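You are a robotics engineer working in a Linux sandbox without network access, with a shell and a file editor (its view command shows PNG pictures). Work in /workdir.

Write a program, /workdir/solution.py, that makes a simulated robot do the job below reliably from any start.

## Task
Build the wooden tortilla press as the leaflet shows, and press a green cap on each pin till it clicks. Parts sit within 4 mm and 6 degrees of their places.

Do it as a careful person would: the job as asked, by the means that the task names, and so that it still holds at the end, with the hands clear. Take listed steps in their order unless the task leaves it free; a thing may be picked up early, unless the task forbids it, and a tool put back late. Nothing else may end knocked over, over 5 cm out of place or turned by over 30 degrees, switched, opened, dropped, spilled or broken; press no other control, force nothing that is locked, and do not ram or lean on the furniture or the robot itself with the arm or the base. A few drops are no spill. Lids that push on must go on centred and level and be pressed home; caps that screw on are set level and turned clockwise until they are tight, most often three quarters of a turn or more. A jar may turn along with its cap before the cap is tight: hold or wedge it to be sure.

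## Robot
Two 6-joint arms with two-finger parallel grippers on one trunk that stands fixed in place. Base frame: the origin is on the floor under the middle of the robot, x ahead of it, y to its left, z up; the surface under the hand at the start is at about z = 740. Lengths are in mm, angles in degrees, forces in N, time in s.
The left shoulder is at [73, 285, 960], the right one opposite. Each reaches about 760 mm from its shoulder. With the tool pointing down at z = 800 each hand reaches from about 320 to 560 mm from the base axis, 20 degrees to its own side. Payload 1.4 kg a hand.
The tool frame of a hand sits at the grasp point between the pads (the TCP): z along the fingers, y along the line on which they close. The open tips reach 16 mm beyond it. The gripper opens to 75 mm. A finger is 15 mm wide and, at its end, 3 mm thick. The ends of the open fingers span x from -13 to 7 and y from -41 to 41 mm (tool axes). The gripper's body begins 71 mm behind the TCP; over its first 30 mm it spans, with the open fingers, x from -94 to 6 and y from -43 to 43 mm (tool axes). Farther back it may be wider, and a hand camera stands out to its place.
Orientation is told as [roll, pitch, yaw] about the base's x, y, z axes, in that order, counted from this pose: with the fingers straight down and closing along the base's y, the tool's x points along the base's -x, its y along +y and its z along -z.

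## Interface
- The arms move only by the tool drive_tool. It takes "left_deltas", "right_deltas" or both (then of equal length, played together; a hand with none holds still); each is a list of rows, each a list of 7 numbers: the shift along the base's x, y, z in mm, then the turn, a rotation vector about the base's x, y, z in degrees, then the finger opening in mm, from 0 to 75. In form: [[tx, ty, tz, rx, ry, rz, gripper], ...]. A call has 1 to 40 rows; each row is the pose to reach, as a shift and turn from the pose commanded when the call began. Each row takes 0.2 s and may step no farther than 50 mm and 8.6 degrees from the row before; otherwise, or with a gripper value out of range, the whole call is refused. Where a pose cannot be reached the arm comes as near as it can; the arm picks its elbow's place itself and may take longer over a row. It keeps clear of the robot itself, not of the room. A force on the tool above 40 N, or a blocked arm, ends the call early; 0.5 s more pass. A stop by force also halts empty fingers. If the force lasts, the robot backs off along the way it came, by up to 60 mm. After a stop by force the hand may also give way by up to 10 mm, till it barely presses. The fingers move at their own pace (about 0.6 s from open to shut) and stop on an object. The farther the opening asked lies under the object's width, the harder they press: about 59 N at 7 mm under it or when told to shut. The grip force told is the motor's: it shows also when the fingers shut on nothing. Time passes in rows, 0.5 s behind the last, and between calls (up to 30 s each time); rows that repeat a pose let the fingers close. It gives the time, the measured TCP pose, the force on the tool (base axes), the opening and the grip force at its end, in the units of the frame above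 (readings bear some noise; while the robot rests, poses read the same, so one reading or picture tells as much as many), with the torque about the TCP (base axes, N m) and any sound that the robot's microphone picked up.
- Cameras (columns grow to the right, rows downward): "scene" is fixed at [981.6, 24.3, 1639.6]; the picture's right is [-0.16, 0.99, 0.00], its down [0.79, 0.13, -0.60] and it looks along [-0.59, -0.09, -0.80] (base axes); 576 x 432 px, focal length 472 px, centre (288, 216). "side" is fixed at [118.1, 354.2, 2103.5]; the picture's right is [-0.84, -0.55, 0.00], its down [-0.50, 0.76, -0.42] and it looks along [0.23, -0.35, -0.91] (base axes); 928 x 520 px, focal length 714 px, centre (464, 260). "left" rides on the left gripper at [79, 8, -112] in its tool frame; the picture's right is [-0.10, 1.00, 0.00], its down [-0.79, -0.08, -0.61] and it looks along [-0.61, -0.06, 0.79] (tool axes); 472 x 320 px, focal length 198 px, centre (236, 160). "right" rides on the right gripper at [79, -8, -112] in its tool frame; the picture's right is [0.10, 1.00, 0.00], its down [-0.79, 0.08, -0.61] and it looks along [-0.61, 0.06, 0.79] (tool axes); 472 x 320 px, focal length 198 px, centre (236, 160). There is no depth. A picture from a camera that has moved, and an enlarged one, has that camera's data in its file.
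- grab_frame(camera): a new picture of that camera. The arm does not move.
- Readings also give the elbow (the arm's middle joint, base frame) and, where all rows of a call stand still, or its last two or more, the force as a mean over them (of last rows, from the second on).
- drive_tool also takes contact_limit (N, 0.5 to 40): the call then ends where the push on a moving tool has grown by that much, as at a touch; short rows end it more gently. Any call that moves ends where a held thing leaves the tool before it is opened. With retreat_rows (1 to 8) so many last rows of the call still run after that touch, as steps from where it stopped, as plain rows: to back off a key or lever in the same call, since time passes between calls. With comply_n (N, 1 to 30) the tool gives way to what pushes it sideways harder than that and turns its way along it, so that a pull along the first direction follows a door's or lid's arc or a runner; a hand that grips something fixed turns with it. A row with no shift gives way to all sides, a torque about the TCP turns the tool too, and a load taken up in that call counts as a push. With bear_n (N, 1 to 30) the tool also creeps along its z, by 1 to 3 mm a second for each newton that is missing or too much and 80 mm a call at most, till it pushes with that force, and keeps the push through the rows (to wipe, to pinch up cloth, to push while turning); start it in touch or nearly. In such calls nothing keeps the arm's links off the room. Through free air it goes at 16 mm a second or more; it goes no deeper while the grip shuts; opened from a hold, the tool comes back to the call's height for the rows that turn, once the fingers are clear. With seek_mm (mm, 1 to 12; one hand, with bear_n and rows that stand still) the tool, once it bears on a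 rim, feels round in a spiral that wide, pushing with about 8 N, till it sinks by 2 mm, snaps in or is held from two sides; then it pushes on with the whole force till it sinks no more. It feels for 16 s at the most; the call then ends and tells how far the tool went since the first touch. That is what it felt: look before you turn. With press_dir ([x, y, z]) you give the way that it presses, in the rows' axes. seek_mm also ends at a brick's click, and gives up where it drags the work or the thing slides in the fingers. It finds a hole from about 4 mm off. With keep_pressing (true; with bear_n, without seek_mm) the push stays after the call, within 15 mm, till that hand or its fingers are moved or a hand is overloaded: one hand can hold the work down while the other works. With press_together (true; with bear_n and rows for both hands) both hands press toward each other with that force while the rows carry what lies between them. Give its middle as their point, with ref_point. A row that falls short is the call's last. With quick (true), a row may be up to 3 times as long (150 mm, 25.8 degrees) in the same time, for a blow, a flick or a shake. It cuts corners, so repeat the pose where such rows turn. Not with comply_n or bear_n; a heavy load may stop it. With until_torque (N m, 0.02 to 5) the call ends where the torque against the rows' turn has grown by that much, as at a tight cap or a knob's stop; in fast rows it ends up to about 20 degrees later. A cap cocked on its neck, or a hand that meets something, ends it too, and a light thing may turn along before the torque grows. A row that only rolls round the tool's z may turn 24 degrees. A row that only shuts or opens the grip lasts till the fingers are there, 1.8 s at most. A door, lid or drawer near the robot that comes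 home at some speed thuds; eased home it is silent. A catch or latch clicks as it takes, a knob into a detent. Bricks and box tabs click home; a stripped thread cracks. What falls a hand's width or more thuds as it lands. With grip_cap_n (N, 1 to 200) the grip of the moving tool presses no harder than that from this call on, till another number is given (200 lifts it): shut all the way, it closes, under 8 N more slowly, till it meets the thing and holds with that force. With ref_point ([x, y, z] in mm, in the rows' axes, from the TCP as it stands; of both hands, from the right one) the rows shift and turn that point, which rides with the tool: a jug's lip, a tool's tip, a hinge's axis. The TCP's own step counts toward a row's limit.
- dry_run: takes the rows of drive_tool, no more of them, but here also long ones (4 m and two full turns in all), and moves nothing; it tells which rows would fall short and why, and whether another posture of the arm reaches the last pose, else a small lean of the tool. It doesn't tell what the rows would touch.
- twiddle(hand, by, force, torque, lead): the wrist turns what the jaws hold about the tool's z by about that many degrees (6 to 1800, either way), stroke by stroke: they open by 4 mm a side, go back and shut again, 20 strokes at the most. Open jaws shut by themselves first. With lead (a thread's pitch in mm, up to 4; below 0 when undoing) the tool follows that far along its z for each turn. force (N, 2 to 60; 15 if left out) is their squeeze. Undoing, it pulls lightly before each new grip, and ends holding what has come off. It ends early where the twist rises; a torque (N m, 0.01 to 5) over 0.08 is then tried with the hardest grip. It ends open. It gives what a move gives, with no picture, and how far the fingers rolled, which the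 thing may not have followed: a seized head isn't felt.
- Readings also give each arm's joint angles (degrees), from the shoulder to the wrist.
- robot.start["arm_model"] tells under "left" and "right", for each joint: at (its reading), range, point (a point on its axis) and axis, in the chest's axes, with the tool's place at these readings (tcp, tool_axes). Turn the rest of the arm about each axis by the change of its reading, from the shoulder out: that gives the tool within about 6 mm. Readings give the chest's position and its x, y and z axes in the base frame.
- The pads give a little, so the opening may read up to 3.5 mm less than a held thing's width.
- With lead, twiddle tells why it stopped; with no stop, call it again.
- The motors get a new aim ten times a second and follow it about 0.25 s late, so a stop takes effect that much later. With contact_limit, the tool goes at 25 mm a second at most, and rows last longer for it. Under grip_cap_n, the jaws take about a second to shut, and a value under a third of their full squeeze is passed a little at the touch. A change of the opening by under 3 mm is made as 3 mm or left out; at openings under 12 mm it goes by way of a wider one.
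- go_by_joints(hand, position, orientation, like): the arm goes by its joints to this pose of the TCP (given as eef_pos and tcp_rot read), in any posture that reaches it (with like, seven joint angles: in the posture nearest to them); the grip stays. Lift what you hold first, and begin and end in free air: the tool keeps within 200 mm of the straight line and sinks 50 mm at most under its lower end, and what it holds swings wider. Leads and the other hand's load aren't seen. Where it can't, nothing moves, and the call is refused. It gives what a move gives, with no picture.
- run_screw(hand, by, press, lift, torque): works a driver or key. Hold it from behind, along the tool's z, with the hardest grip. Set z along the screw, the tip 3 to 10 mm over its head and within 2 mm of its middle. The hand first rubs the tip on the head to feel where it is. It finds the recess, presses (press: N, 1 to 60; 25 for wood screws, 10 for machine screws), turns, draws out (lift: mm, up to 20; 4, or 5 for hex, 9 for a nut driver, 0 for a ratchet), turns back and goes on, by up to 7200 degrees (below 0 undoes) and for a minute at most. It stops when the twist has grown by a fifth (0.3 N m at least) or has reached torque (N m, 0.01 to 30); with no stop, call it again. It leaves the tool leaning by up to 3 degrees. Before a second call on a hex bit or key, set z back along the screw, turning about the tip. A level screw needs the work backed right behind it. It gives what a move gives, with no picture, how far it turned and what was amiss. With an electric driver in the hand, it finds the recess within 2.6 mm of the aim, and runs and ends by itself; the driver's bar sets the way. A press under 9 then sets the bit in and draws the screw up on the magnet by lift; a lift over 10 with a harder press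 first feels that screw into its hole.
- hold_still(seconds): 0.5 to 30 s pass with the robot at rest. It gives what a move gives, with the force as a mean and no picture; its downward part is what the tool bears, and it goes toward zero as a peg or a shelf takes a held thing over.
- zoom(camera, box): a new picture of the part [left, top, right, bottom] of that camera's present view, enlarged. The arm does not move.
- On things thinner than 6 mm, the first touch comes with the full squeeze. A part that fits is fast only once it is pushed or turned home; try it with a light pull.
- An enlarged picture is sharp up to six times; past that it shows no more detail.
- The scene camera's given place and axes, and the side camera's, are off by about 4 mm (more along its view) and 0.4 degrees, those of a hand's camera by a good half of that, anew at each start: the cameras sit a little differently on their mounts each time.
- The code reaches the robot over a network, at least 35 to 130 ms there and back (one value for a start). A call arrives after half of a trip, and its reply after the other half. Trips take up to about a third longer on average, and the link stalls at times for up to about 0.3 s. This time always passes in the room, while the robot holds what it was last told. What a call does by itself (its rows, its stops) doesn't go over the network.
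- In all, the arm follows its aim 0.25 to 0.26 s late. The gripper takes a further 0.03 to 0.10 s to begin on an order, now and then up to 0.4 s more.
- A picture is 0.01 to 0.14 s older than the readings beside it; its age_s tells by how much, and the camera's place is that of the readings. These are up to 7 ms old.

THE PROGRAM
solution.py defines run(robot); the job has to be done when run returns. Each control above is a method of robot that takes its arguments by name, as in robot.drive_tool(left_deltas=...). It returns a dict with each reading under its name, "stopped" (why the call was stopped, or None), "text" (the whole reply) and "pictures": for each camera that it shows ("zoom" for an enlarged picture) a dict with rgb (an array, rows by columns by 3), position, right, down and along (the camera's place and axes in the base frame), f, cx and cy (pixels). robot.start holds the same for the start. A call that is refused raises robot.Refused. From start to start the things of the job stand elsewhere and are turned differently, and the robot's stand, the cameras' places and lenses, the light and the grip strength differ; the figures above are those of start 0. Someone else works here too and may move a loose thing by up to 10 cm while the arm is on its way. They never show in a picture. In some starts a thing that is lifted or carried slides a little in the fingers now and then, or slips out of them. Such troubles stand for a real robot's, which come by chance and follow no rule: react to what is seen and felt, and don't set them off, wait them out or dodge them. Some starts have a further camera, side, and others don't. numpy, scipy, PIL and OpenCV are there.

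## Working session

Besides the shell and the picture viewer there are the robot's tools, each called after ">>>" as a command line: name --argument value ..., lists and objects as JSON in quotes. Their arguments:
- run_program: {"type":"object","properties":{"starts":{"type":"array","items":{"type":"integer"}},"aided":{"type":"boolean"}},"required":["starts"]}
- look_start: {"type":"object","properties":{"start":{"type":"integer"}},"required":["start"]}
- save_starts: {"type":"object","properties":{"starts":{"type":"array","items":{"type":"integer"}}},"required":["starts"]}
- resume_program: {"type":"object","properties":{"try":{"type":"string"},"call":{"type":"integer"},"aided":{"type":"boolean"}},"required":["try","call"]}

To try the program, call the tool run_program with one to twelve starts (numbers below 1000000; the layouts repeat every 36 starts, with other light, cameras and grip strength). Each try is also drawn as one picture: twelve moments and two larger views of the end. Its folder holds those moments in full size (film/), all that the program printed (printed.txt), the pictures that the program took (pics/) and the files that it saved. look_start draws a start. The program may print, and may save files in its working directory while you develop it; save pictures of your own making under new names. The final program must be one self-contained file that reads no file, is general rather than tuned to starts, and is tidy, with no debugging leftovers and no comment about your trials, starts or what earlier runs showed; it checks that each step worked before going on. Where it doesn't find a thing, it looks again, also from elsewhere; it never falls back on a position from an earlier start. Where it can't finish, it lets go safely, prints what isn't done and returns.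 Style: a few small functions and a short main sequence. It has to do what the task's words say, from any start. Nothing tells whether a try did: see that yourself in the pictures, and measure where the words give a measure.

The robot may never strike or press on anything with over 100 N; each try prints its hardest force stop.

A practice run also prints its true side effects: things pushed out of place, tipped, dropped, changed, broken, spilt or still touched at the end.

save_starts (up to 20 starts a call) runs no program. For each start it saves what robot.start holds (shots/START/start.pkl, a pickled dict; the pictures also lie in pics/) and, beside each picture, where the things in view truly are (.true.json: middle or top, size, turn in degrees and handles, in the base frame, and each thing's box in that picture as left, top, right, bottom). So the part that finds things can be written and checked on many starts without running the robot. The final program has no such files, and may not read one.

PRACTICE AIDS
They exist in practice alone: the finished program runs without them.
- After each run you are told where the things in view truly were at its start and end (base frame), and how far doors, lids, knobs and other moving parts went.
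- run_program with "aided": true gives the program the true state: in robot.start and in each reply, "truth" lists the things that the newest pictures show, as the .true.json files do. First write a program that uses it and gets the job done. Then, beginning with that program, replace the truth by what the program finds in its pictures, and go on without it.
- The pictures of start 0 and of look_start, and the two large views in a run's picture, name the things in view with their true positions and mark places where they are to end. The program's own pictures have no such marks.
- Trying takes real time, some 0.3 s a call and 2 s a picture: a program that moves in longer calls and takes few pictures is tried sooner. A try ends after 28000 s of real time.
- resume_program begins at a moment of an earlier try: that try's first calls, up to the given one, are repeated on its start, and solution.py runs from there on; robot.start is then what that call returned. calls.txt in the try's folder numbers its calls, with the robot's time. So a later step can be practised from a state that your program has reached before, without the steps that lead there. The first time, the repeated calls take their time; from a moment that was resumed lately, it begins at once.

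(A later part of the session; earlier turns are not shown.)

```bash
cd /workdir && cat lib/i_survey.py lib/j_plan.py lib/k_jobs.py
```

```text
TABLE = (-260, -900, -100), (600, 500, -12)
LAUNDRY = ((-200, -700, -12), (22, -478, 32)), ((100, -700, -12), (280, -475, 42))
KEEP_OUT = ((-260, -700, 0), (200, 450, 105)), ((130, -400, 0), (500, 400, 140)), ((220, -400, 0), (500, 400, 260))


def find_stage(rig):
    """Finds the board and the bed with the fixed cameras, and places these cameras by them."""
    places, yaws = grid(np.arange(300, 700, 6), np.arange(-400, 400, 6), [752]), spin(Z, np.arange(-8, 9, 1.5))
    for swing in (0, -35, 20):
        rig.drive({arm: steps(arm, arm.aim, PARKED + (swing, 0, 0, 0, 0, 0)) for arm in rig.arms})
        views, trials = [rig.snap(camera) for camera in rig.fixed], []
        for view in views:
            for T in candidates([view], [], rig.stage, yaws, places, 6, 3):
                trial = Body('stage', rig.stage.shape, T, spread((6, 6, 3), (0.4, 0.4, 1)))
                share, count = agreement(fit([view], [trial], [trial]), trial)
                trials.append(((share - 0.45) * count, pose([*trial.T[:2, 3], 752], rotvec(trial.T) * Z)))
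        merit, rig.stage.local = best_of(trials)
        if merit > 30:
            middle = rig.stage.T[:3, 3]
            rig.fixed = [v.camera for v in views if take_bearings(rig, [v, rig.snap(v.camera, middle, 400)])]
            _, rig.laundry = rig.furniture = [Body('', Shape(boxes, pitch=999), rig.stage.T) for boxes in ([TABLE], LAUNDRY)]
            return
    raise Setback('the press bed is not to be seen')


def survey(rig):
    """Views of the whole work place."""
    spots = carry(rig.stage.T, [(-60, -250, 0), (-60, 0, 0), (-60, 250, 0)])
    views = [rig.snap(camera, spot, 520) for camera in rig.fixed for spot in spots]
    for arm, spots in ((rig.right, [(0, -100), (-130, -130), (-130, -370), (100, -400), (120, -150)]),
                       (rig.left, [(0, 60), (-140, 120), (0, 290), (130, 60)])):
        for x, y in spots:
            views += overview(rig, carry(rig.stage.T, [(x, y, 20)])[0], 250, arms=[arm])
        park(rig, arm)
    return views


def find_parts(rig):
    """Finds the parts whose places are not known, keeping high above them, then settles which way round they lie."""
    def missing():
        return [part for part in rig.parts if part.local is None]

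    views, rig.keep_out = [], [Body('anything', Shape(KEEP_OUT, pitch=999), rig.stage.T)]
    try:
        for part in missing():
            if part.hunches:
                locate(rig, part, part.hunches[0][:3, 3], (140, 140), sides=SIDES[:3])
        for sides in ((), SIDES[:1], SIDES[1:]):
            views += survey(rig) if missing() else []
            for part in missing():
                middle, reach = ((260, 0, 0), (100, 250)) if part.name == 'leaflet' else ((0, -50, 0), (240, 480))
                locate(rig, part, carry(rig.stage.T, [middle])[0], reach, views, sides)
    finally:
        rig.keep_out = []
    for part in rig.placed():
        if part.unsure and not missing():
            make_sure(rig, part)
    if lost := missing():
        rig.parts.sort(key=lambda part: part not in lost)
        for part in rig.parts:
            if not part.fitted and not rig.holder(part):
                part.local, part.hunches = None, []
        raise Setback(f'the {lost[0].name} is not to be found')


# ---------------------------------------------------------------- planning

BACK = pose(-45 * Z)  # where the tool stands before it takes hold and after it lets go
LIFT = 45 * Z
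HARDEST_PUSH = 28
SLACK = 13  # by which the fingers open wider than what they take
# tool poses that point away from the shoulder, with a corner of the fingertips at the origin
POKES = spin(Z, np.array([0, 0, 180])) @ spin(Y, np.array([142, 134, 212])) @ pose([(-7, 0, -16), (-7, 0, -16), (7, 0, -16)])


@dataclasses.dataclass
class Move:
    """A part is taken with a grip and brought to a pose, which is its seat or a place to change hands.

    With a skew the hand comes turned by that angle, and the closing fingers swing the part round.
    """
    cost: float
    part: Part
    arm: Arm
    grip: np.ndarray
    width: float
    skew: float
    target: np.ndarray
    final: bool


def swung(poses, centres, angle):
    """The pose(s) turned about the vertical through the centre(s)."""
    return pose(centres) @ spin(Z, angle) @ pose(-centres) @ poses


def skewed(tools, angle):
    return swung(tools, (tools @ PINCH)[..., :3, 3], angle)


def opening(width, skew=0):
    return float(min(75, width + SLACK + 0.85 * abs(skew)))


def reach_costs(rig, tools, floors, ways_out):
    """For each pose of a part, each arm and each grip: how hard it is to hold it there, to come and to go."""
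    corners = np.vstack([grid(*box.T) for box in gripper_shape(40).boxes])
    possible = (tools[..., 2, :3] @ corners.T).min(-1) + tools[..., 2, 3] > floors[:, None]
    costs = np.full((len(tools), 2, tools.shape[1]), np.inf)
    for side, arm in enumerate(rig.arms):
        stages = tools, tools @ BACK, moved(tools, ways_out[:, None])
        costs[:, side][possible] = sum(strain(arm.solve(T[possible])) for T in stages) / 2
    return costs


def push_costs(arm, tools, point, force):
    """How far the soft joints must aim beyond each tool pose to push with the force at the point; infinite if too far."""
    q, costs = arm.solve(tools), np.full(tools.shape[:-2], np.inf)
    reached = np.isfinite(strain(q))
    if reached.any():
        aims = q[reached] + arm.give(q[reached], force, inv(tools[reached]) @ pose(point))
        possible = np.minimum(aims - LOWER - (0, 0, 15, 0, 0, 0), UPPER - aims).min(-1) > 3
        costs[reached] = np.where(possible, norm((arm.ideal_tool(aims) - tools[reached])[:, :3, 3], axis=1) / 50, np.inf)
    return costs


def crowding(rig, arm, part, tool, width, way_out, skew=0):
    """A cost that rises as the room for the arm runs out when it holds the part with the tool at that pose."""
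    things = [thing for thing in rig.things() if thing is not part]
    shut = arm.solve(moved(tool, np.outer((0, 0.2, 0.5, 1), way_out))), width
    wide = arm.solve(np.array([tool, tool @ pose(-20 * Z), tool @ BACK])), opening(width, skew)
    room = min(min(clearance(arm.solids(*way), things).min(),
                   room_from_robot(arm, *way).min() / 2 + (1.5 if arm.held is part else -0.5)) for way in (shut, wide))
    if skew:
        room = min(room, clearance(arm.solids(*wide), [part]).min() - 1)
        if not lies_free(rig, part, swung(part.T, (tool @ PINCH)[:3, 3], skew)):
            return np.inf
    return 1.5 / (room + 1) if room > -0.3 else np.inf


def lies_free(rig, part, T):
    return not sunk(part.shape, T, [rig.stage] + [other for other in rig.placed() if other is not part], 3)


def resting_places(rig, part, turns, count):
    """Poses in which the part can be put down on the board or the bed, clear of the rest."""
    holder, draw = rig.holder(part), np.random.default_rng(rig.setbacks)
    upside = -holder.grasp()[2, :3] if holder else part.T[2, :3]
    rests = [max(rest @ turns, key=lambda T: T[2, :3] @ upside) for rest in part.rests]
    places = carry(rig.stage.T, draw.uniform((-190, -370, 0), (70, 370, 0), (4000, 3)))
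    places[:, 2] = floor_under(places, [rig.stage])
    poses = pose(places, np.outer(draw.uniform(0, 360, 4000), Z)) @ draw.choice(rests, 4000)
    feet = carry(poses, part.shape.middle + part.shape.half * grid(*[(-0.7, 0.7)] * 3))
    poses = poses[(np.abs(floor_under(feet.reshape(-1, 3), [rig.stage]).reshape(-1, 8) - places[:, 2:]) < 1).all(1)]
    poses = poses[clearance([Body('', part.shape, moved(poses, 6 * Z))], [rig.stage]) > 5]
    return poses[clearance([Body('', part.shape, poses)], [p for p in rig.placed() if p is not part]) > 12][:count]


def cheapest_chain(costs, seats):
    """The cheapest list of (pose, arm, grip) from the first pose to a seat, by way of the other poses."""
    onward = np.where(seats, 0, np.inf)
    for _ in range(3):
        carried = (costs + onward[:, None, None]).min(0)
        onward = np.where(seats, 0, 3 + (costs + carried).min((1, 2)))
        onward[0] = np.inf
    carried, chain, at = (costs + onward[:, None, None]).min(0), [], 0
    while not seats[at] and np.isfinite((costs[at] + carried).min()) and len(chain) < 8:
        side, grip = np.unravel_index((costs[at] + carried).argmin(), carried.shape)
        chain += [(at, side, grip), (at := (costs[:, side, grip] + onward).argmin(), side, grip)]
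    return chain if seats[at] else []


def plan(rig, part, job, stopovers, skew):
    """The first move of the cheapest way to bring the part to its seat, with so many places to change hands at."""
    holder, seats = rig.holder(part), job.seats(rig)
    grips, widths = part.grips, part.widths
    extras = part.costs + np.random.default_rng(rig.setbacks).uniform(0, 0.4 * rig.setbacks, len(grips))
    if holder:
        grips, widths, extras = np.r_[grips, [inv(holder.grasp()) @ pose(-2.5 * Z)]], np.r_[widths, holder.width], np.r_[extras, 0]
    poses = np.concatenate([[part.T], seats, resting_places(rig, part, job.turns, stopovers)])
    is_seat = np.isin(np.arange(len(poses)) - 1, range(len(seats)))
    tools, floors = poses[:, None] @ grips, floor_under(poses[:, :3, 3], [rig.stage] + rig.furniture)
    ways_out = np.where(is_seat[:, None], job.way_out(rig, poses), LIFT)
    tools[0], floors[0], ways_out[0] = skewed(tools[0], skew), -np.inf, job.lift(rig, part)
    costs, checked = reach_costs(rig, tools, floors, ways_out) + extras / 2 + 0.5, set()
    costs[is_seat] += job.left(rig, seats)[:, None, None] / 7
    if job.name == 'cap':
        side = int(job.place[1] < 0)
        costs[is_seat, side] += push_costs(rig.arms[side], tools[is_seat], seats[0, :3, 3], HARDEST_PUSH * job.way)
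        costs[is_seat, 1 - side] = np.inf
    if holder:
        checked.add(start := (0, rig.arms.index(holder), len(grips) - 1))
        costs[0], costs[start] = np.inf, 0
    while len(checked) < 800 and (chain := cheapest_chain(costs, is_seat)):
        if checked.issuperset(chain):
            at, side, grip = chain[1]
            cost = sum(costs[link] + 1.5 for link in chain) + abs(skew) / 8
            note('plan', part.name, cost, skew, [(int(a), int(s), int(g)) for a, s, g in chain], len(checked))
            return Move(cost, part, rig.arms[side], grips[grip], widths[grip], skew, poses[at], is_seat[at])
        for at, side, grip in set(chain) - checked:
            costs[at, side, grip] += crowding(rig, rig.arms[side], part, tools[at, grip], widths[grip], ways_out[at],
                                              skew * (at == 0)) - 0.5
        checked.update(chain)
    return None


def best_move(rig, parts, job):
    """The cheapest first move for any of the parts: direct if that is easy, with a skew if nothing else will do."""
    for stopovers, skews in ((0, [0]), (300, [0]), (300, [-15, 15, -25, 25]), (300, [-35, 35, -43, 43])):
        moves = [move for part in parts for skew in skews if (move := plan(rig, part, job, stopovers, skew))]
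        best = min(moves, key=lambda move: move.cost, default=None)
        if best and (stopovers or best.cost < 7 + 2 * abs(job.way[0])):
            return best
    return None


def best_drag(rig, posts, job):
    """For posts that no grip can take: the arm, the post, the tool's pose in its hole, and the shift that helps most."""
    offers = []
    for arm, post, heading, length in itertools.product(rig.arms, posts, np.arange(0, 360, 30), (30, 50)):
        start, shift = post.T, length * spin(Z, heading)[:3, 0]
        hole = carry(start, post.shape.hole)[0] + 7 * Z
        x, y, _ = hole - arm.stand[:3, 3]
        tools = pose(hole, np.arctan2(y, x) / RAD * Z) @ POKES
        tools = [T for T in tools if np.isfinite(strain(arm.solve(np.array([T, moved(T, shift), T @ BACK])))).all()
                 and crowding(rig, arm, post, T, 0, shift) < np.inf]
        if tools and abs(start[2, 0]) > 0.8 and lies_free(rig, post, moved(start, shift)):
            post.local = moved(start, shift)
            move = best_move(rig, [post], job)
            offers.append((-move.cost if move else RANDOM.random() - 99, arm, post, inv(start) @ tools[0], shift))
            post.local = start
    if not offers:
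        raise Setback(f'no way to take the {job.name}')
    return best_of(offers)[1:]


# ---------------------------------------------------------------- the steps of the leaflet

@dataclasses.dataclass
class Job:
    """One part's place in the press, in the bed's frame."""
    name: str
    place: tuple
    turns: np.ndarray  # the turns that leave the part as it was
    way: np.ndarray  # along which it goes in
    depth: float  # how far it goes from first touch to its place
    lead: tuple  # its point that goes in first
    leeway: tuple  # how far it may be off its place, in mm and degrees
    hosts: tuple = ()  # the jobs whose parts take this one
    part: Part = None

    def seat(self, rig):
        shifts = [carry(host.part.T - rig.stage.T @ pose(host.place), host.part.shape.hole)[0] for host in self.hosts]
        return moved(rig.stage.T @ pose(self.place), sum(shifts, STILL) / max(1, len(shifts)))

    def supports(self, rig):
        """The parts that take this one, taken to be nearer their seats till measured anew; a pin may roll and slide out."""
        for host in self.hosts:
            seat, slack = host.seat(rig), np.abs(host.way) * X
            miss = gap(seat, host.part.T)
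            host.part.local = nudge(seat, miss * (1 + np.r_[slack * (miss[0] < 0), slack]) / 2)
            host.part.cov = spread(0.55 + 0.6 * slack, 0.7 + 2 * slack)
        return [host.part for host in self.hosts]

    def seats(self, rig):
        """Poses at which the hand may let go; a pin may be left short of its place, to be pushed home by its head."""
        if not self.way[0]:
            return self.seat(rig) @ self.turns
        shorts = np.outer((3, 17) if self.name == 'pin' else [3], -self.way)
        return (self.seat(rig) @ pose(shorts[:, None], np.outer(np.arange(0, 360, 15), X))).reshape(-1, 4, 4)

    def left(self, rig, poses):
        """How far a part at the pose(s) still has to go in."""
        return (self.seat(rig) - poses)[..., :3, 3] @ rig.stage.T[:3, :3] @ self.way

    def way_out(self, rig, poses):
        return np.multiply.outer(self.left(rig, poses) - self.depth - 12, rig.stage.T[:3, :3] @ self.way)

    def lift(self, rig, part):
        """The shift that frees a part once it is gripped."""
        return self.way_out(rig, part.T) if self.engages(rig, part) else LIFT

    def nearest_turn(self, rig, part):
        return self.turns[norm(gap(self.seat(rig), part.T @ self.turns)[:, 3:], axis=1).argmin()]

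    def miss(self, rig, part):
        """Shift and turn from the place to the part."""
        return gap(self.seat(rig), part.T @ self.nearest_turn(rig, part)) * (1, 1, 1, 1 - abs(self.way[0]), 1, 1)

    def candidates(self, rig):
        loose = [part for part in rig.placed() if part.name == self.name and not part.fitted]
        return [part for part in loose if rig.holder(part) or self.engages(rig, part)] or loose

    def check(self, rig):
        """Whether the step is done: a part sits free in the place, or a cap has clicked onto its pin."""
        for part in self.candidates(rig) if self.part is None else ():
            sits = (np.abs(self.miss(rig, part)) <= self.leeway).all()
            if self.engages(rig, part): note('  miss', self.name, self.miss(rig, part))
            if not rig.holder(part) and (rig.clicked() and self.engages(rig, part) if self.name == 'cap' else sits):
                self.part, part.fitted, part.local = part, True, part.T @ self.nearest_turn(rig, part)
        return self.part is not None

    def engages(self, rig, part):
        miss = self.miss(rig, part)
        return norm(np.cross(miss[:3], self.way)) < 10 and abs(miss[:3] @ self.way) < self.depth and norm(miss[3:]) < 15


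def leaflet_steps():
    half, eighth = spin(Z, np.array([0, 180])), spin(X, np.arange(0, 360, 45))
    posts = [Job(name, (x, y, 4.2 + height / 2), half, -Z, 23.8, (0, 0, -height / 2), (2.5, 2.5, 1.5, 4, 4, 4))
             for x in (21.8, -21.8) for name, y, height in (('tall post', -112, 99.8), ('short post', 112, 74.6))]
    tall, short = posts[::2], posts[1::2]
    lid = Job('lid', (0, 0, 28), half[:1], -Z, 29.3, (0, 112, 33.6), (2.5, 2.2, 2.2, 2, 2, 2), short)
    lever = Job('lever', (0, 11.5, 86), spin(Y, np.array([0, 180])), -Z, 30, (0, -123.5, 0), (2.5, 2.2, 2.2, 2, 4, 2), tall)
    pins = [Job('pin', (-0.8, y, z), eighth, X, 72, (44, 0, 0), (3, 3, 3, 5, 5, 5), hosts)
            for y, z, hosts in ((112, 61.3, short), (-112, 86.3, tall))]
    caps = [Job('cap', (40.2, *pin.place[1:]), eighth, -X, 12.3, (-9.3, 0, 0), pin.leeway, [pin]) for pin in pins]
    return [*posts, lid, pins[0], lever, pins[1], *caps]
```

```bash
cd /workdir && cat lib/l_handle.py lib/h_find.py
```

```text
# ---------------------------------------------------------------- handling

def slippage(arm):
    """How far the held part may have slid and swung between the fingers."""
    axes = np.kron(np.eye(2), arm.grasp()[:3, :3])
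    return axes.T @ spread((2.5, 0.7, 2.5), (0.8, 4, 0.8)) @ axes


def pick(rig, move, way_out):
    arm, part = move.arm, move.part
    park(rig, rig.other(arm))
    arm.grip, rig.busy = opening(move.width, move.skew), part
    travel(rig, arm, arm.solve(skewed(part.T @ move.grip, move.skew) @ BACK))
    confirm(rig, arm, part, spread(2.5, 2.5))
    tool = skewed(part.T @ move.grip, move.skew)
    glide(rig, arm, tool)
    settle(rig, arm, tool, HERE, (1.5, 1.2, 1.2, 1.5, 1.5, 1.5))
    note('  arrive', gap(tool, arm.tool))
    set_grip(rig, arm, 0)
    note('  width', arm.width)
    if abs(arm.width - move.width) > 4:
        raise Setback(f'the fingers missed the {part.name}')
    part.local = arm.tool @ inv(nudge(move.grip, gap(tool, arm.tool) * (1, 0, 1, 0, 1, 0)))
    part.attach(arm.camera)
    arm.held, part.cov = part, spread(1, 0.7)
    glide(rig, arm, moved(arm.tool, way_out), pace=7)
    confirm(rig, arm, part, slippage(arm) * (1 + abs(move.skew) / 10))


def release(rig, arm):
    """Lets the support take what the hand holds, opens the fingers and draws them back."""
    part, arm.held = arm.held, None
    rig.drive({arm: np.linspace(arm.aim, arm.q, 3)[1:]})
    if part:
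        part.attach(None)
    tool = arm.tool
    if arm.grip == 0:
        set_grip(rig, arm, arm.width + SLACK * (arm.width > 3) + 0.1)
    glide(rig, arm, tool @ BACK)


def put_down(rig, arm, target):
    part = arm.held
    travel(rig, arm, arm.solve(moved(target, 25 * Z) @ inv(arm.grasp())))
    confirm(rig, arm, part, slippage(arm))
    glide(rig, arm, moved(target, 3 * Z), arm.grasp())
    settle(rig, arm, moved(target, 3 * Z), arm.grasp(), (3, 3, 3, 1, 1, 1))
    glide(rig, arm, moved(part.T, (target[2, 3] - part.T[2, 3] - 1.5) * Z), arm.grasp(), pace=2)
    release(rig, arm)
    confirm(rig, arm, part, spread(2, 2))


def drag(rig, arm, post, tool, shift):
    """Draws a lying post along with a fingertip in its hole."""
    park(rig, rig.other(arm))
    arm.grip, rig.busy = 0.0, post
    travel(rig, arm, arm.solve(post.T @ tool @ BACK))
    confirm(rig, arm, post, spread(2.5, 2.5))
    hole = post.T @ tool @ PINCH
    glide(rig, arm, moved(hole, 4 * Z), PINCH)
    settle(rig, arm, moved(hole, 3 * Z), PINCH, [1.5] * 6)
    glide(rig, arm, hole, PINCH, -4 * Z, 1)
    glide(rig, arm, moved(hole, shift), PINCH, 1.6 * unit(shift) - 4 * Z, 3)
    post.local = moved(post.T, ((arm.tool @ PINCH - hole)[:3, 3]) * (1, 1, 0))
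    glide(rig, arm, arm.tool @ BACK)
    confirm(rig, arm, post, spread(4, 8))


def bring(rig, job):
    """Takes a part to the job's place, changing the grip on the way where that is needed."""
    parts = job.candidates(rig)
    for _ in range(8):
        move = best_move(rig, parts, job)
        if move is None:
            drag(rig, *best_drag(rig, [part for part in parts if 'post' in part.name and not rig.holder(part)], job))
            continue
        parts = [move.part]
        if not move.arm.held:
            pick(rig, move, job.lift(rig, move.part))
        elif move.final:
            return move
        else:
            put_down(rig, move.arm, move.target)
    raise Setback(f'no good grip on the {job.name}')


class Fitting:
    """A held part on its way into a job's place; its tip is the point that goes in first."""

    def __init__(self, rig, job, move):
        self.rig, self.arm, self.job = rig, move.arm, job
        self.turn = pose(turn=rotvec(inv(job.seat(rig)) @ move.target))
        self.way, self.long = rig.stage.T[:3, :3] @ job.way, move.part.shape.half.max() > 80
        self.within = np.r_[0.6 + 0.9 * np.abs(job.way), [0.45 if self.long else 1] * 3]

    def goal(self, left):
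        return moved(self.job.seat(self.rig) @ self.turn @ pose(self.job.lead), -left * self.way)

    def tip(self):
        return self.arm.grasp() @ pose(self.job.lead)

    def offset(self):
        return (self.goal(0) - self.arm.tool @ self.tip())[:3, 3]

    def left(self):
        return self.offset() @ self.way

    def hover(self):
        travel(self.rig, self.arm, self.arm.solve(self.goal(self.job.depth + 12) @ inv(self.tip())))

    def look(self, doubt):
        confirm(self.rig, self.arm, self.arm.held, doubt, self.goal(self.job.depth)[:3, 3], self.job.supports(self.rig))

    def advance(self, aside, force, end):
        """Goes on in short steps till the part is in or catches."""
        while (before := self.left()) > end:
            target = moved(self.goal(max(before - 7.5, -0.5 if self.long else -1.5)), aside)
            if before > self.job.depth - 1:
                creep(self.rig, self.arm, target, self.tip(), self.within, force)
            else:
                glide(self.rig, self.arm, target, self.tip(), force, 2)
            if self.long and before > self.job.depth - 6:
                self.look(slippage(self.arm) / 4)
            note('    step', gap(self.goal(0), self.arm.tool @ self.tip()))
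            if before - self.left() < min(2, before - end) or norm(np.cross(self.offset(), self.way)) > 3.5:
                return

    def sideways(self):
        """How far a long part, which nothing guides lengthwise, is off its place."""
        if self.long:
            self.look(slippage(self.arm) / 4)
        note('    sideways', self.offset())
        return self.long * abs(self.offset() @ self.rig.stage.T[:3, 1])

    def insert(self, end, tries):
        """Lines the part up and slides it in till that much is left; where it catches, backs off, looks and tries again."""
        rig, arm, left = self.rig, self.arm, self.job.depth
        self.look(slippage(arm))
        for stalls in range(tries):
            ahead = np.clip(left, 0, self.job.depth) + (4 if self.long else 2.7)
            glide(rig, arm, self.goal(ahead), self.tip(), pace=3)
            self.look(slippage(arm) / 9)
            aside = np.cross(self.way, RANDOM.normal(0, 0.2 * min(stalls, 5), 3)) * (left > 3.5)
            settle(rig, arm, moved(self.goal(ahead), aside), self.tip(), self.within)
            note('  lined up', gap(self.goal(0), arm.tool @ self.tip()), aside)
            self.advance(aside, self.way * min(stalls, 5) * (ahead < self.job.depth and not self.long), end)
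            if (left := self.left()) < end + 1.5 and self.sideways() < 1.3 + 0.08 * stalls:
                return
        raise Setback(f'the {arm.held.name} does not go in')


# ---------------------------------------------------------------- finding things

WAYS = np.vstack([Z, spin(Z, np.arange(8) * 22.5)[:, :3, 0]])
CONVINCING, CERTAIN = 0.57, 0.7  # the merits from which a find counts, and from which it needs no second look
SIDES = Z, Z - X, Z + X, Z - Y, Z + Y
FLIPS = pose(turn=[0 * X, 180 * Z, 180 * Y, 180 * X])


def likeness(colours, hue):
    """How well colours match a hue, which is given by the logarithms of red and of blue over green."""
    logs = np.log(colours + 12)
    return np.exp(-0.5 * sum(((logs[..., k] - logs[..., 1] - mean) / width) ** 2 for k, (mean, width) in zip((0, 2), hue)))


def clue_maps(view, known, hue, blur):
    """For each pixel, how clearly an unexplained edge runs by along each of the WAYS, and how well the hue fits."""
    unexplained = np.ones(view.size[::-1], np.float32)
    for body in known:
        _, pixels, _, normals, _, _ = outline(view, body, visible_edges(view, body, known, 3))
        lines = np.stack([pixels + normals[:, ::-1] * (-k, k) for k in (-2.5, 2.5)], 1)
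        cv2.polylines(unexplained, list(np.int32(lines)), False, 0, 3)
    columns, rows = np.meshgrid(*(np.float32(np.arange(n) - c) for n, c in zip(view.size, view.centre)))
    normals = [(rows * z - view.f * y, view.f * x - columns * z) for x, y, z in (WAYS @ view.camera.T[:3, :3]).tolist()]
    maps = [edges - 0.7 * cv2.blur(edges, (int(12 * blur),) * 2) for edges in edge_maps(view, normals, blur, unexplained)]
    return np.dstack(maps + [likeness(view.image, hue)])


def free_depth(view, pixels, bodies):
    """How far the view reaches at each pixel before it meets one of the bodies."""
    blocks = grid(*(np.arange(2, n + 2, 4) for n in view.size))
    ends = carry(view.camera.T, np.c_[(blocks - view.centre) / view.f, np.ones(len(blocks))])
    depths = first_hit(view.camera.T[:3, 3], ends, bodies + view.blockers, 1).reshape(-1, (view.size[1] + 3) // 4)
    return depths[pixels[:, 0] // 4, pixels[:, 1] // 4]


def evidence(views, known, hue, cells, size):
    """For each cell of space, the mean clues from those views in which nothing hides it."""
    total, count = np.zeros((len(cells), len(WAYS) + 1), np.float32), np.full((len(cells), 1), 0.5, np.float32)
    for view in views:
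        pixels, depth = view.project(cells)
        seen = np.flatnonzero(view.holds(pixels, depth, 2))
        pixels = pixels[seen].astype(int)
        clear = depth[seen] < free_depth(view, pixels, known) + 2 * size
        if clear.any():
            maps = clue_maps(view, known, hue, 0.5 * size * view.f / np.median(depth[seen]))
            total[seen[clear]] += maps[pixels[clear, 1], pixels[clear, 0]]
            count[seen[clear]] += 1
    return total / count


def floor_under(points, bodies):
    """The height of the highest of the bodies at each point's place."""
    floor = np.full(len(points), -np.inf)
    for body in bodies:
        local = carry(inv(body.T), points)[:, :2]
        for low, high in body.shape.boxes:
            inside = ((local > low[:2]) & (local < high[:2])).all(1)
            floor[inside] = np.maximum(floor[inside], body.T[2, 3] + high[2])
    return floor


def sunk(shape, T, bodies, depth):
    return bool(clearance([Body('', shape, T[None])], bodies)[0] < -depth)


def candidates(views, known, thing, rests, places, size, most):
    """The poses, among the resting poses at the places, that the views bear out best."""
    shape = thing.shape
    chosen = np.unique(np.c_[shape.points // (3 * size), shape.edge], axis=0, return_index=True)[1]
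    chosen = chosen[::len(chosen) // 70 + 1]
    ways = np.abs(shape.along[chosen] @ rests[:, :3, :3].swapaxes(1, 2) @ WAYS.T).argmax(-1)
    ways = np.c_[ways, np.full((len(rests), len(shape.core)), len(WAYS))]
    points = np.round(carry(rests, np.vstack([shape.points[chosen], shape.core])) / size).astype(int)
    steps = np.round(places / size).astype(int)
    low, high = steps.min(0) + points.min((0, 1)), steps.max(0) + points.max((0, 1)) + 1
    cells = (np.indices(high - low).reshape(3, -1).T + low) * size
    clues, strides = evidence(views, known, thing.hue, cells, size).T.ravel(), np.cumprod([1, *(high - low)[:0:-1]])[::-1]
    starts, scores = (steps - low) @ strides, []
    for shifts in points @ strides + ways * len(cells):
        edges, hues = (sum(clues[starts + k] for k in some) / len(some) for some in np.split(shifts, [len(chosen)]))
        scores.append(edges * (hues + 0.1))
    scores = np.array(scores)
    found = []
    while len(found) < most and scores.max() > 0:
        rest, place = np.unravel_index(scores.argmax(), scores.shape)
        T = moved(rests[rest], places[place])
        alike = np.sum(np.abs(np.sum(rests * rests[rest], 1)[:, :3]), 1) > 2.85
        near = (np.abs((places - places[place]) @ T[:3, :3]) < 2.2 * size + 0.15 * shape.half).all(1)
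        scores[np.ix_(alike, near)] = -1
        found += [T] * (not sunk(shape, T, known, 5))
    return found


def hole_signs(view, body, solids):
    """Up to 1 for each of the body's holes that the view shows; below 0 where it shows a plain face instead."""
    marks, signs = body.shape.points[body.shape.flat], 0
    for side in np.unique(np.sign(marks[:, 0])):
        rim = marks[np.sign(marks[:, 0]) == side]
        points = carry(body.T, np.vstack([rim.mean(0) + size * (rim - rim.mean(0)) for size in (0.45, 1.6)]))
        pixels, depth = view.project(points)
        if view.holds(pixels, depth).all() and (first_hit(view.camera.T[:3, 3], points, solids + view.blockers, 0.3) > 1).all():
            inside, around = np.median(np.log(view.image[tuple(pixels[:, ::-1].astype(int).T)] + 12).reshape(2, -1, 3), 1)
            clearness = np.clip(np.sqrt(np.linalg.eigvalsh(np.cov(pixels.T))[0] + 1e-6) / 2 - 0.4, 0, 1)
            signs += clearness * min(np.abs(inside - around).max() / 0.22 - 0.8, 1)
    return signs


def audition(views, known, part, T, leeway, loose=True):
    """Fits a copy of the part, starting from T; returns how well it does, and the copy."""
    axes = np.kron(np.eye(2), T[:3, :3])
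    trial = Body(part.name, part.shape, T, axes.T @ leeway @ axes)
    share, count = agreement(fit(views, [trial], [trial], known + [trial], (1, 0.4, 0.15, 0.05)), trial)
    merit = share * count / (count + 20) + 0.15 * np.tanh(sum(hole_signs(view, trial, known + [trial]) for view in views))
    core, hues = carry(trial.T, part.shape.core), [0]
    for view in views:
        pixels, depth = view.project(core)
        seen = view.holds(pixels, depth) & (first_hit(view.camera.T[:3, 3], core, known + view.blockers, 1) > 1)
        hues.extend(likeness(view.image[tuple(pixels[seen, ::-1].astype(int).T)], part.hue))
    return merit * min(1, 0.5 + np.mean(hues)) * (not (loose and sunk(part.shape, moved(trial.T, 3 * Z), known, 3))), trial


def find(rig, part, views, middle, reach):
    """The likeliest pose of the part within reach of the middle, its merit, and its lead over the part turned round."""
    known, size = [rig.stage] + [other for other in rig.placed() if other is not part], part.grain
    places = middle * (1, 1, 0) + grid(*(np.arange(-r, r, size) for r in reach), [0])
    places[:, 2] = floor_under(places, [rig.stage] + rig.furniture)
    places, trials = places[np.isfinite(places[:, 2])], [(0, Body(part.name, None, pose(middle)))]
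    trials += [audition(views, known, part, T, spread(4, 4), loose=False) for T in part.hunches]
    for rests, leeway in ((part.rests, spread((size, size, 1), (1, 1, 8))), (part.leans, spread(6, 8))):
        turned = (spin(Z, np.arange(0, 360, part.yaw_step))[:, None] @ rests).reshape(-1, 4, 4)
        if len(places) and (rests is part.rests or best_of(trials)[0] < CERTAIN):
            guesses = candidates(views, known, part, turned, places, size, part.guesses)
            trials += [audition(views, known, part, T, leeway) for T in guesses]
            for changes, leaders in ((FLIPS[1::2], 5), (part.slides, 1), (FLIPS, 1)):
                starts = [trial.T for _, trial in sorted(trials, key=lambda trial: -trial[0])[:leaders]]
                trials += [audition(views, known, part, T @ change, leeway) for T in starts for change in changes]
    merit, best = best_of(trials)
    rivals = [m for m, t in trials[-len(FLIPS):] if norm(carry(t.T - best.T, part.shape.hole)) > 10]
    note(part.name, np.array([t[0] for t in trials]), max(rivals, default=0))
    return best, merit, merit - max(rivals, default=0)


def best_of(trials):
    return max(trials, key=lambda trial: trial[0])


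def locate(rig, part, middle, reach, views=(), sides=SIDES):
    """Looks for the part, in the views and then from one side after the other, till it is found."""
    views, focus, span = list(views), middle, 2 * min(*reach, 170) + 2 * part.shape.half.max()
    for side in [None] * bool(views) + list(sides):
        if side is not None:
            views += overview(rig, focus, span, max(200, 0.9 * span), side) + fixed_views(rig, focus, span)
        best, merit, lead = find(rig, part, views, middle, reach)
        if merit > CONVINCING:
            part.local, part.cov, part.unsure = best.local, best.cov, lead < 0.11 or merit < CERTAIN
            return
        if merit > 0.4:
            focus = best.T[:3, 3]


def make_sure(rig, part):
    """Looks at a part from close by, and for its hole from either end, till it is clear how it lies."""
    views, part.hunches = [], [part.T]
    for T in part.T @ FLIPS:
        hole = carry(T, part.shape.hole)[0]
        views += overview(rig, hole, 130, 200, 1.1 * Z - T[:3, 0]) + fixed_views(rig, hole, 130)
        best, merit, lead = find(rig, part, views, part.T[:3, 3], (16, 16))
        if merit > CONVINCING and lead > 0.09:
            break
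    part.local, part.cov, part.unsure = best.local if merit > CONVINCING else None, best.cov, False


def remeasure(rig, arm, part, doubt, point=None, hosts=()):
    """Measures the part anew from close by, with the parts that are to take it; tells whether it was there."""
    span, point = (60 + 2 * part.shape.half.max(), part.T[:3, 3]) if point is None else (110, point)
    views = [rig.snap(arm.camera), rig.snap(arm.camera, point, span)] + fixed_views(rig, point, span)
    before, part.cov = part.local, part.cov + doubt
    share, count = agreement(observe(rig, views, [part, *hosts]), part)
    note('  confirm', part.name, share, count, gap(before, part.local), np.sqrt(np.diag(part.cov)))
    if share < 0.72:
        trials = [(share, part.local)]
        while len(trials) < (12 if best_of(trials)[0] > 0.76 else 60):
            step = RANDOM.multivariate_normal(np.zeros(6), (4 + len(trials) / 6) * doubt)
            part.local, part.cov = nudge(before, step), 3 * doubt
            share, count = agreement(fit(views, [part], [part], [rig.stage] + rig.placed()), part)
            trials.append((share * (count > 25), part.local))
        part.local, part.cov = best_of(trials)[1], doubt
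        share, count = agreement(observe(rig, views, [part, *hosts]), part)
        note('  again', part.name, share, count, gap(before, part.local), np.array([t[0] for t in trials]))
    if share < 0.6 or count < 25:
        part.local, part.cov = before, doubt
    return part.local is not before


def confirm(rig, arm, part, *details):
    if not remeasure(rig, arm, part, *details):
        raise Setback(f'the {part.name} is not where it should be')
```

```bash
cd /workdir && cat lib/b_shapes.py lib/c_vision.py; cat devlog.py
```

```text
# ---------------------------------------------------------------- shapes

class Shape:
    """Boxes that fill a thing, and points along the edges that a camera sees of it."""

    def __init__(self, boxes, edges=(), step=1.5, pitch=14):
        self.boxes = np.array(boxes, float)
        rows = [np.zeros((0, 12))]
        for number, (a, b, outward, radius, opening) in enumerate(edges):
            count = max(1, round(norm(b - a) / step))
            points = a + np.outer((np.arange(count) + .5) / count, b - a)
            rows.append(np.c_[points, np.tile(np.r_[unit(b - a), outward, radius, opening, number], (count, 1))])
        rows = np.vstack(rows)
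        self.points, self.along, self.outward = rows[:, :3], rows[:, 3:6], rows[:, 6:9]
        self.radius, self.opening, self.edge = rows[:, 9], rows[:, 10], rows[:, 11].astype(int)
        self.flat = ~self.outward.any(1) & (self.radius == 0)
        self.hole = self.points[self.flat].sum(0, keepdims=True) / max(1, self.flat.sum())
        self.core = self.boxes[0].mean(0) + np.ptp(self.boxes[0], axis=0) * grid(*[(-0.25, 0.25)] * 3)
        self.skin = np.unique(np.vstack([box_skin(*box, pitch) for box in self.boxes]), axis=0)
        self.middle, self.half = (self.skin.max(0) + self.skin.min(0)) / 2, np.ptp(self.skin, axis=0) / 2


def box_skin(low, high, pitch):
    points = grid(*(np.linspace(a, b, int(np.ceil((b - a) / pitch)) + 1) for a, b in zip(low, high)))
    return points[((points == low) | (points == high)).any(1)]


def prism(outline, axis, low, high, radius=0.0, ends=(0, 1)):
    """Rounded edges of a convex outline (counter-clockwise about the axis) drawn out from low to high."""
    up = np.eye(3)[axis]
    corners = np.roll(np.c_[np.zeros(len(outline)), outline], axis, 1)
    normals = unit(np.cross(np.roll(corners, -1, 0) - corners, up))
    lines = [(c + low * up, c + high * up, m, n) for c, m, n in zip(corners, normals, np.roll(normals, 1, 0))]
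    for end in ends:
        rim = corners + (low, high)[end] * up
        lines += [(a, b, n, (2 * end - 1) * up) for a, b, n in zip(rim, np.roll(rim, -1, 0), normals)]
    edges = []
    for a, b, m, n in lines:
        inset, trim = radius * (m + n) / (1 + m @ n), radius * unit(b - a)
        edges.append((a - inset + trim, b - inset - trim, unit(m + n), radius, norm(m - n) / 2))
    return edges


def rectangle(low, high):
    return np.array([low[:2], (high[0], low[1]), high[:2], (low[0], high[1])], float)


def block(low, high, radius=0.0, ends=(0, 1)):
    return prism(rectangle(low, high), 2, low[2], high[2], radius, ends)


def polygon(radius, sides):
    angles = (np.arange(sides) + .5) * 2 * np.pi / sides
    return radius * np.c_[np.cos(angles), np.sin(angles)]


def mark(outline, axis, centre):
    """A flat outline on a face: the rim of a hole, or a print."""
    corners = np.roll(np.c_[np.zeros(len(outline)), outline], axis, 1) + centre
    return [(a, b, np.zeros(3), 0, 0) for a, b in zip(corners, np.roll(corners, -1, 0))]


def bore(half, y, z, radius=4.7):
    return [edge for x in (-half, half) for edge in mark(polygon(radius, 12), 0, (x, y, z))]


def rod(start, end, radius):
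    return [(start * X, end * X, np.zeros(3), side * radius, 0) for side in (-1, 1)]


def stage_shape():
    """The work board with its rack, stops and pin rests, and the press bed on it."""
    bed, plank = ((-80, -140, 0), (80, 140, 28)), ((-230, -400, -12), (100, 400, 0))
    blocks = [((27, -390, 0), (63, -175, 13.8)), ((81, -60, 0), (91, 60, 9.6)), ((-91, -60, 0), (-81, 60, 9.6)),
              ((-30, 141, 0), (30, 151, 9.6)), ((-30, -151, 0), (30, -141, 9.6))]
    rests = [((-33, y - 10, 0), (-27, y + 10, 6)) for y in (-210, -280)]
    edges = block(*bed, 1) + block(*plank, 1) + [edge for box in blocks for edge in block(*box, 0.2, ends=[1])]
    edges += mark(polygon(68, 48), 2, (0, 0, 28))
    for x, y in grid((-21.8, 21.8), (-112, 112)):
        edges += mark(rectangle((-7.3, -11.3), (7.3, 11.3)), 2, (x, y, 28))
    for y in (-200, -255, -310, -365):
        edges += mark(rectangle((-7.8, -11.8), (7.8, 11.8)), 2, (45, y, 13.8))
    return Shape([bed, plank] + blocks + rests, edges, 2)


def leaflet_shape():
    face = (-151, -210, -3), (151, 210, 0)
    return Shape([face], block(*face, ends=[1]), 4, 40)


def post_shape(height):
    top, shoulder = height / 2, 23.8 - height / 2
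    body, tenon = ((-6.9, -15.85, shoulder), (6.9, 15.85, top)), ((-6.9, -10.75, -top), (6.9, 10.75, shoulder))
    flush = lambda edge: edge[0][2] < shoulder + 1 and abs(edge[0][1] - edge[1][1]) > 20
    edges = [edge for edge in block(*body, 0.7) if not flush(edge)] + block(*tenon, 0.7, ends=[0])
    return Shape([body, tenon], edges + bore(6.9, 0, top - 17.5))


def lid_shape():
    plate, batten = ((-80, -80, 0), (80, 80, 21.5)), ((-13.9, -72, 21.5), (13.9, 126.7, 46))
    return Shape([plate, batten], block(*plate, 3) + block(*batten, 0.5) + bore(13.9, 112, 33.6))


def lever_shape():
    box = (-14, -138.5, -12), (14, 138.5, 12)
    return Shape([box], block(*box, 2.2) + bore(14, -123.5, 0))


def pin_shape():
    edges = prism(polygon(10.9, 8), 0, -44, -28, 0.8) + rod(-27, 39, 3.85) + mark(polygon(2.2, 8), 0, (44, 0, 0))
    return Shape([((-44, -9, -9), (-28, 9, 9)), ((-28, -3.5, -3.5), (44, 3.5, 3.5))], edges, 1)


def cap_shape():
    edges = prism(polygon(10.9, 8), 0, -9.3, 9.3, 0.6) + mark(polygon(4.4, 12), 0, (-9.3, 0, 0))
    return Shape([((-9.3, -9, -9), (9.3, 9, 9))], edges, 1)


# ---------------------------------------------------------------- measuring in pictures

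class Body:
    """A thing or a camera with its pose and that pose's covariance; a held thing rides on a hand's camera."""

    def __init__(self, name, shape=None, local=None, cov=None):
        self.name, self.shape, self.local, self.cov, self.parent = name, shape, local, cov, None

    @property
    def T(self):
        return self.local if self.parent is None else self.parent.T @ self.local

    def attach(self, parent):
        T = self.T
        self.parent, self.local = parent, T if parent is None else inv(parent.T) @ T


class View:
    """A picture, with the camera that took it and the solids that hid things from it then."""

    def __init__(self, picture, camera, blockers=()):
        self.camera, self.blockers, self.rgb = camera, list(blockers), picture['rgb']
        self.f, self.centre = picture['f'], np.array([picture['cx'], picture['cy']])
        self.size = np.array(self.rgb.shape[1::-1])
        self.image = cv2.GaussianBlur(self.rgb.astype(np.float32), (0, 0), 0.7)

    def project(self, points):
        x, y, z = (inv(self.camera.T)[:3, :3] @ points.T).astype(np.float32) + np.float32(inv(self.camera.T)[:3, 3:])
        depth = np.maximum(z, 1)
        return np.array([self.f * x / depth + self.centre[0], self.f * y / depth + self.centre[1]]).T, depth

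    def holds(self, pixels, depth, border=5):
        (u, v), (width, height) = pixels.T, self.size - border
        return (u > border) & (v > border) & (u < width) & (v < height) & (depth > 20)


def first_hit(eye, points, bodies, shrink=0.0):
    """For each ray from the eye, at which share of the way to its point it first meets one of the bodies."""
    share, ways = np.full(len(points), np.inf), unit(points - eye)
    for body in bodies:
        T = inv(body.T)
        start = T[:3, :3] @ eye + T[:3, 3]
        towards = (body.shape.middle - start) @ T[:3, :3]
        rays = np.flatnonzero((ways @ towards) ** 2 > towards @ towards - body.shape.half @ body.shape.half)
        if len(rays):
            slowness = 1 / (T[:3, :3] @ (points[rays] - eye).T + 1e-9)
            boxes = body.shape.boxes + np.array([[shrink], [-shrink]]) - start
            a, b = (boxes[:, k].T[..., None] * slowness[:, None] for k in (0, 1))
            near, far = functools.reduce(np.maximum, np.minimum(a, b)), functools.reduce(np.minimum, np.maximum(a, b))
            share[rays] = np.minimum(share[rays], np.where((near < far) & (near > 0), near, np.inf).min(0))
    return share


def outline(view, body, chosen=slice(None)):
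    """Where the body's rounded edges show: world points, pixels, depths, normals in the picture, blur in mm."""
    shape, T, camera = body.shape, body.T, view.camera.T
    points = carry(T, shape.points[chosen])
    along, outward = shape.along[chosen] @ T[:3, :3].T, shape.outward[chosen] @ T[:3, :3].T
    across = np.cross(along, unit(points - camera[:3, 3]))
    slant = norm(across, axis=1)
    across = unit(across)
    facing = np.sum(outward * np.cross(along, across), 1)
    crease = facing > shape.opening[chosen] + 1e-6
    side = np.where(np.sum(across * outward, 1, keepdims=True) < 0, -across, across)
    points = points + np.where(crease[:, None], outward, side) * shape.radius[chosen, None]
    shows = (facing >= -shape.opening[chosen]) & (slant > 0.2)
    return points, *view.project(points), unit(across @ camera[:3, :2]), crease * shape.radius[chosen] / 2, shows


def visible_edges(view, body, solids, spacing=5):
    """Numbers of the body's edge points that the view shows, a few pixels apart."""
    points, pixels, depth, _, _, shows = outline(view, body)
    chosen = np.flatnonzero(shows & view.holds(pixels, depth))
    cell = (pixels[chosen] // spacing).astype(int) @ (1, 1000) + body.shape.edge[chosen] * 1000000
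    chosen = chosen[np.unique(cell, return_index=True)[1]]
    return chosen[first_hit(view.camera.T[:3, 3], points[chosen], solids + view.blockers, 0.7) > 1]


def edge_peaks(view, pixels, normals, reach, most=6):
    """Offsets and strengths of the clearest changes of colour across each expected edge."""
    offsets = np.arange(-reach - 1, reach + 1.1, 0.5)
    line = pixels[:, None] + offsets[:, None] * normals[:, None] - 0.5
    beside = (normals[:, ::-1] * (-1.5, 1.5))[:, None]
    colours = sum(cv2.remap(view.image, np.float32(line + k * beside), None, cv2.INTER_LINEAR,
                            borderMode=cv2.BORDER_REPLICATE) for k in (-1, 0, 1)) / 3
    change = (colours[:, 2:] - colours[:, :-2]) / (cv2.blur(colours, (13, 1))[:, 1:-1] + 12)
    grey = change.mean(-1)
    strength = np.sqrt(grey ** 2 + 3 * ((change - grey[..., None]) ** 2).sum(-1))
    before, here, after = strength[:, :-2], strength[:, 1:-1], strength[:, 2:]
    peak = np.where((here > before) & (here >= after) & (here > 0.025), here, 0)
    where = offsets[2:-2] + np.clip((before - after) / np.minimum(before - 2 * here + after, -1e-9), -2, 2) / 4
    best = np.argsort(-peak, 1)[:, :most]
    peak = np.take_along_axis(peak, best, 1)
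    return np.take_along_axis(where, best, 1), peak / (peak + 0.12)


def measure(view, body, solids, free, prior, doubt):
    """The body's edge points in a view: how they move with the free poses, and where edges lie near them."""
    chosen = visible_edges(view, body, solids)
    if not len(chosen):
        return None
    points, pixels, depth, normals, blur, _ = outline(view, body, chosen)
    pull = np.c_[normals, -np.sum((pixels - view.centre) * normals, 1) / view.f] * (view.f / depth)[:, None]
    pull = pull @ view.camera.T[:3, :3].T
    slopes = np.zeros((len(chosen), len(free), 6))
    for mover, sign in ((body, 1), (body.parent, 1), (view.camera, -1)):
        if mover in free:
            R, origin = mover.T[:3, :3], mover.T[:3, 3]
            slopes[:, free.index(mover)] += sign * np.c_[pull @ R, np.cross(points - origin, pull) @ R * RAD]
    slopes = slopes.reshape(len(chosen), -1)
    noise = np.hypot(0.6, (0.15 + blur) * view.f / depth)
    width = np.sqrt(np.sum(slopes @ prior * slopes, 1))
    offsets, strengths = edge_peaks(view, pixels, normals, int(np.clip(2.5 * np.median(np.hypot(noise, doubt * width)) + 1, 3, 40)))
    edge = body.shape.edge[chosen]
    weight = 1 / (1 + np.bincount(edge)[edge] / 6)
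    return slopes, offsets, strengths, noise, width, weight


def fit(views, bodies, free, solids=None, doubts=(1, 0.3, 0.05)):
    """Adjusts the free poses till the bodies' edges lie on those in the views.

    Returns, for each view and body, how well each edge point agrees with the picture.
    """
    prior, starts = block_diag(*[b.cov for b in free]), [b.local for b in free]
    state = np.zeros(len(prior))
    for doubt in doubts:
        found = {(v, b): m for v in views for b in bodies
                 if (m := measure(v, b, solids or bodies, free, prior, doubt))}
        if not found:
            return {}
        slopes, offsets, strengths, noise, width, weight = map(np.concatenate, zip(*found.values()))
        step = np.zeros(len(prior))
        for share in np.linspace(doubt, doubt * 0.3, 8):
            sigma = np.hypot(noise, share * width)
            votes = strengths * np.exp(-0.5 * ((offsets - (slopes @ step)[:, None]) / sigma[:, None]) ** 2)
            votes /= votes.sum(1, keepdims=True) + 0.08
            agreed = votes.sum(1)
            trust = weight / np.hypot(noise, share * width / 3) ** 2
            information = (slopes.T * (agreed * trust)) @ slopes + inv(prior)
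            step = np.linalg.solve(information, slopes.T @ (trust * (votes * offsets).sum(1)) - inv(prior) @ state)
        state += step
        for body, start, change in zip(free, starts, state.reshape(-1, 6)):
            body.local = nudge(start, change)
    for k, body in enumerate(free):
        body.cov = inv(information)[6 * k:6 * k + 6, 6 * k:6 * k + 6]
    pieces = np.split(agreed, np.cumsum([len(m[0]) for m in found.values()])[:-1])
    return dict(zip(found, pieces))


def agreement(found, body):
    """The share of the body's expected edges that the pictures bear out, and their number."""
    agreed = np.concatenate([[]] + [piece for key, piece in found.items() if key[1] is body])
    return agreed.sum() / (len(agreed) + 1e-3), len(agreed)


# ---------------------------------------------------------------- searching in pictures

def edge_maps(view, normals, blur, mask=1):
    """For each direction across an edge, how clearly such an edge passes near each pixel."""
    logs = np.log(view.image + 12)
    grey = logs.mean(-1, keepdims=True)
    logs = np.dstack([grey, (logs - grey) * 1.7])
    dx, dy = cv2.Sobel(logs, -1, 1, 0) / 4, cv2.Sobel(logs, -1, 0, 1) / 4
    xx, xy, yy = (np.einsum('ijk,ijk->ij', a, b) * mask for a, b in ((dx, dx), (dx, dy), (dy, dy)))
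    maps = []
    for u, v in normals:
        lead = np.maximum((xx - yy) * (u * u - v * v) + 4 * xy * u * v, 0) / (u * u + v * v + 1e-6) / np.sqrt(xx + yy + 1e-6)
        clear = cv2.dilate(np.float32(lead / (lead + 0.1)), np.ones((2 * int(blur - 0.3) + 1,) * 2))
        maps.append(cv2.GaussianBlur(clear, (0, 0), 0.7 * blur))
    return maps


def swivel(view, bodies):
    """Turns the view's camera, within its doubt, to where the bodies' edges agree best with the picture."""
    found = [outline(view, body, visible_edges(view, body, bodies, 12)) for body in bodies]
    points, normals = (np.vstack([f[k] for f in found]) for k in (0, 3))
    if len(points) < 20:
        return
    local = carry(inv(view.camera.T), points)
    span = 2.5 * np.sqrt(np.diag(view.camera.cov)[3:] + np.diag(view.camera.cov)[:3].max() / (np.median(local[:, 2]) * RAD) ** 2)
    pitch = 2.5 / view.f / RAD
    turns = grid(*(np.arange(-np.ceil(s / p), np.ceil(s / p) + 1) * p for s, p in zip(span, (pitch, pitch, 2.5 * pitch))))
    seen = np.float32(local) @ np.float32(pose(turn=turns)[:, :3, :3])
    pixels = np.clip(view.f * seen[..., :2] / seen[..., 2:] + view.centre, 0, view.size - 1).astype(int)
    direction = np.round(np.arctan2(normals[:, 1], normals[:, 0]) * 8 / np.pi).astype(int) % 8
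    scores = np.array(edge_maps(view, spin(Z, np.arange(8) * 22.5)[:, :2, 0], 2))[direction, pixels[..., 1], pixels[..., 0]].mean(1)
    view.camera.local = view.camera.local @ pose(turn=turns[scores.argmax()])


import pickle as _pickle,sys as _sys,types as _types,os as _os,copy as _copy
class _Logged:
    def __init__(s,r):
        s._r=r;s.start=r.start;s.Refused=r.Refused;s._f=open('log.pkl','wb');_pickle.dump(s._pack(r.start),s._f);s.calls=0
    def _pack(s,d):
        d=dict(d)
        if d.get('pictures'): d['pictures']={k:dict(p,rgb=None) for k,p in d['pictures'].items()}
        return d
    def __getattr__(s,n):
        def call(**k):
            s.calls+=1;_calls[0]=s.calls
            try: r=getattr(s._r,n)(**k)
            except s._r.Refused as e:
                _pickle.dump((n,k,str(e)),s._f);s._f.flush();raise
            _pickle.dump((n,k,s._pack(r)),s._f);s._f.flush();return r
        return call
_notes=[None];_calls=[0]
def note(*a):
    if _notes[0] is None: _notes[0]=open(globals().get('NOTES','notes.txt'),'w')
    with np.printoptions(precision=1,suppress=True,linewidth=250): print(_calls[0],*[round(float(x),2) if isinstance(x,(float,np.floating)) else x for x in a],file=_notes[0],flush=True)
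_G=globals()
class _P(_pickle.Pickler):
    def persistent_id(s,o):
        if isinstance(o,type) and _G.get(o.__name__) is o and o.__name__ in('Rig','Arm','Body','Part','Shape','Job','View'): return o.__name__
        if isinstance(o,_Logged) or type(o).__name__=='Replay': return 'None'
    def reducer_override(s,o):
        if type(o).__name__ in('Rig','Arm','Body','Part','Shape','Job','View'): return object.__new__,(type(o),),o.__dict__
        return NotImplemented
class _U(_pickle.Unpickler):
    def persistent_load(s,n): return _G.get(n)
def _key(r): return '%.1f_%.1f_%.1f'%(r['time'],r['left_eef_pos'][0],r['right_eef_pos'][0])
def checkpoint(rig,tag):
    if type(rig.robot).__name__=='Replay': rig.robot.hold_still(seconds=.5);return
    r=rig.robot.hold_still(seconds=.5);rig.calls=rig.robot.calls
    lenses=rig.lenses;rig.lenses={k:dict(p,rgb=np.zeros(p['rgb'].shape,np.uint8)[:,:,:1]) for k,p in lenses.items()}
    import gzip
    with gzip.open(f'ck_{_key(r)}.pkl','wb') as f: _P(f).dump(rig)
    rig.lenses=lenses;note('CHECKPOINT',tag,r['time'])
def resume(robot):
    import glob,gzip
    if robot.start['time']<.3: return None
    rig=_U(gzip.open(min(sorted(glob.glob('/workdir/runs/*/ck_*.pkl'))[::-1],key=lambda f:np.abs(np.array(f.split('ck_')[1][:-4].split('_'),float)-np.array(_key(robot.start).split('_'),float))@(5,1,1)))).load();rig.robot=robot;robot.calls=_calls[0]=rig.calls
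    for p,q in zip(rig.parts,make_parts()): p.__dict__.update({k:v for k,v in q.__dict__.items() if k not in('local','cov','parent','hunches','unsure','fitted')})
    for p in rig.parts: p.__dict__.setdefault('unsure',False);p.__dict__.setdefault('hunches',[]);p.__dict__.setdefault('fitted',any(j.part is p for j in rig.jobs))
    rig.__dict__.setdefault('keep_out',[])
    for a in rig.arms: a.__dict__.setdefault('adrift',False)
    _,rig.laundry=rig.furniture=[Body('',Shape(b,pitch=999),rig.stage.T) for b in([TABLE],LAUNDRY)]
    jobs=leaflet_steps()
    for j,o in zip(jobs,rig.jobs): j.part=o.part
    rig.jobs=jobs
    return rig
_run=run
def run(robot): _run(robot if type(robot).__name__=='Replay' else _Logged(robot))
```

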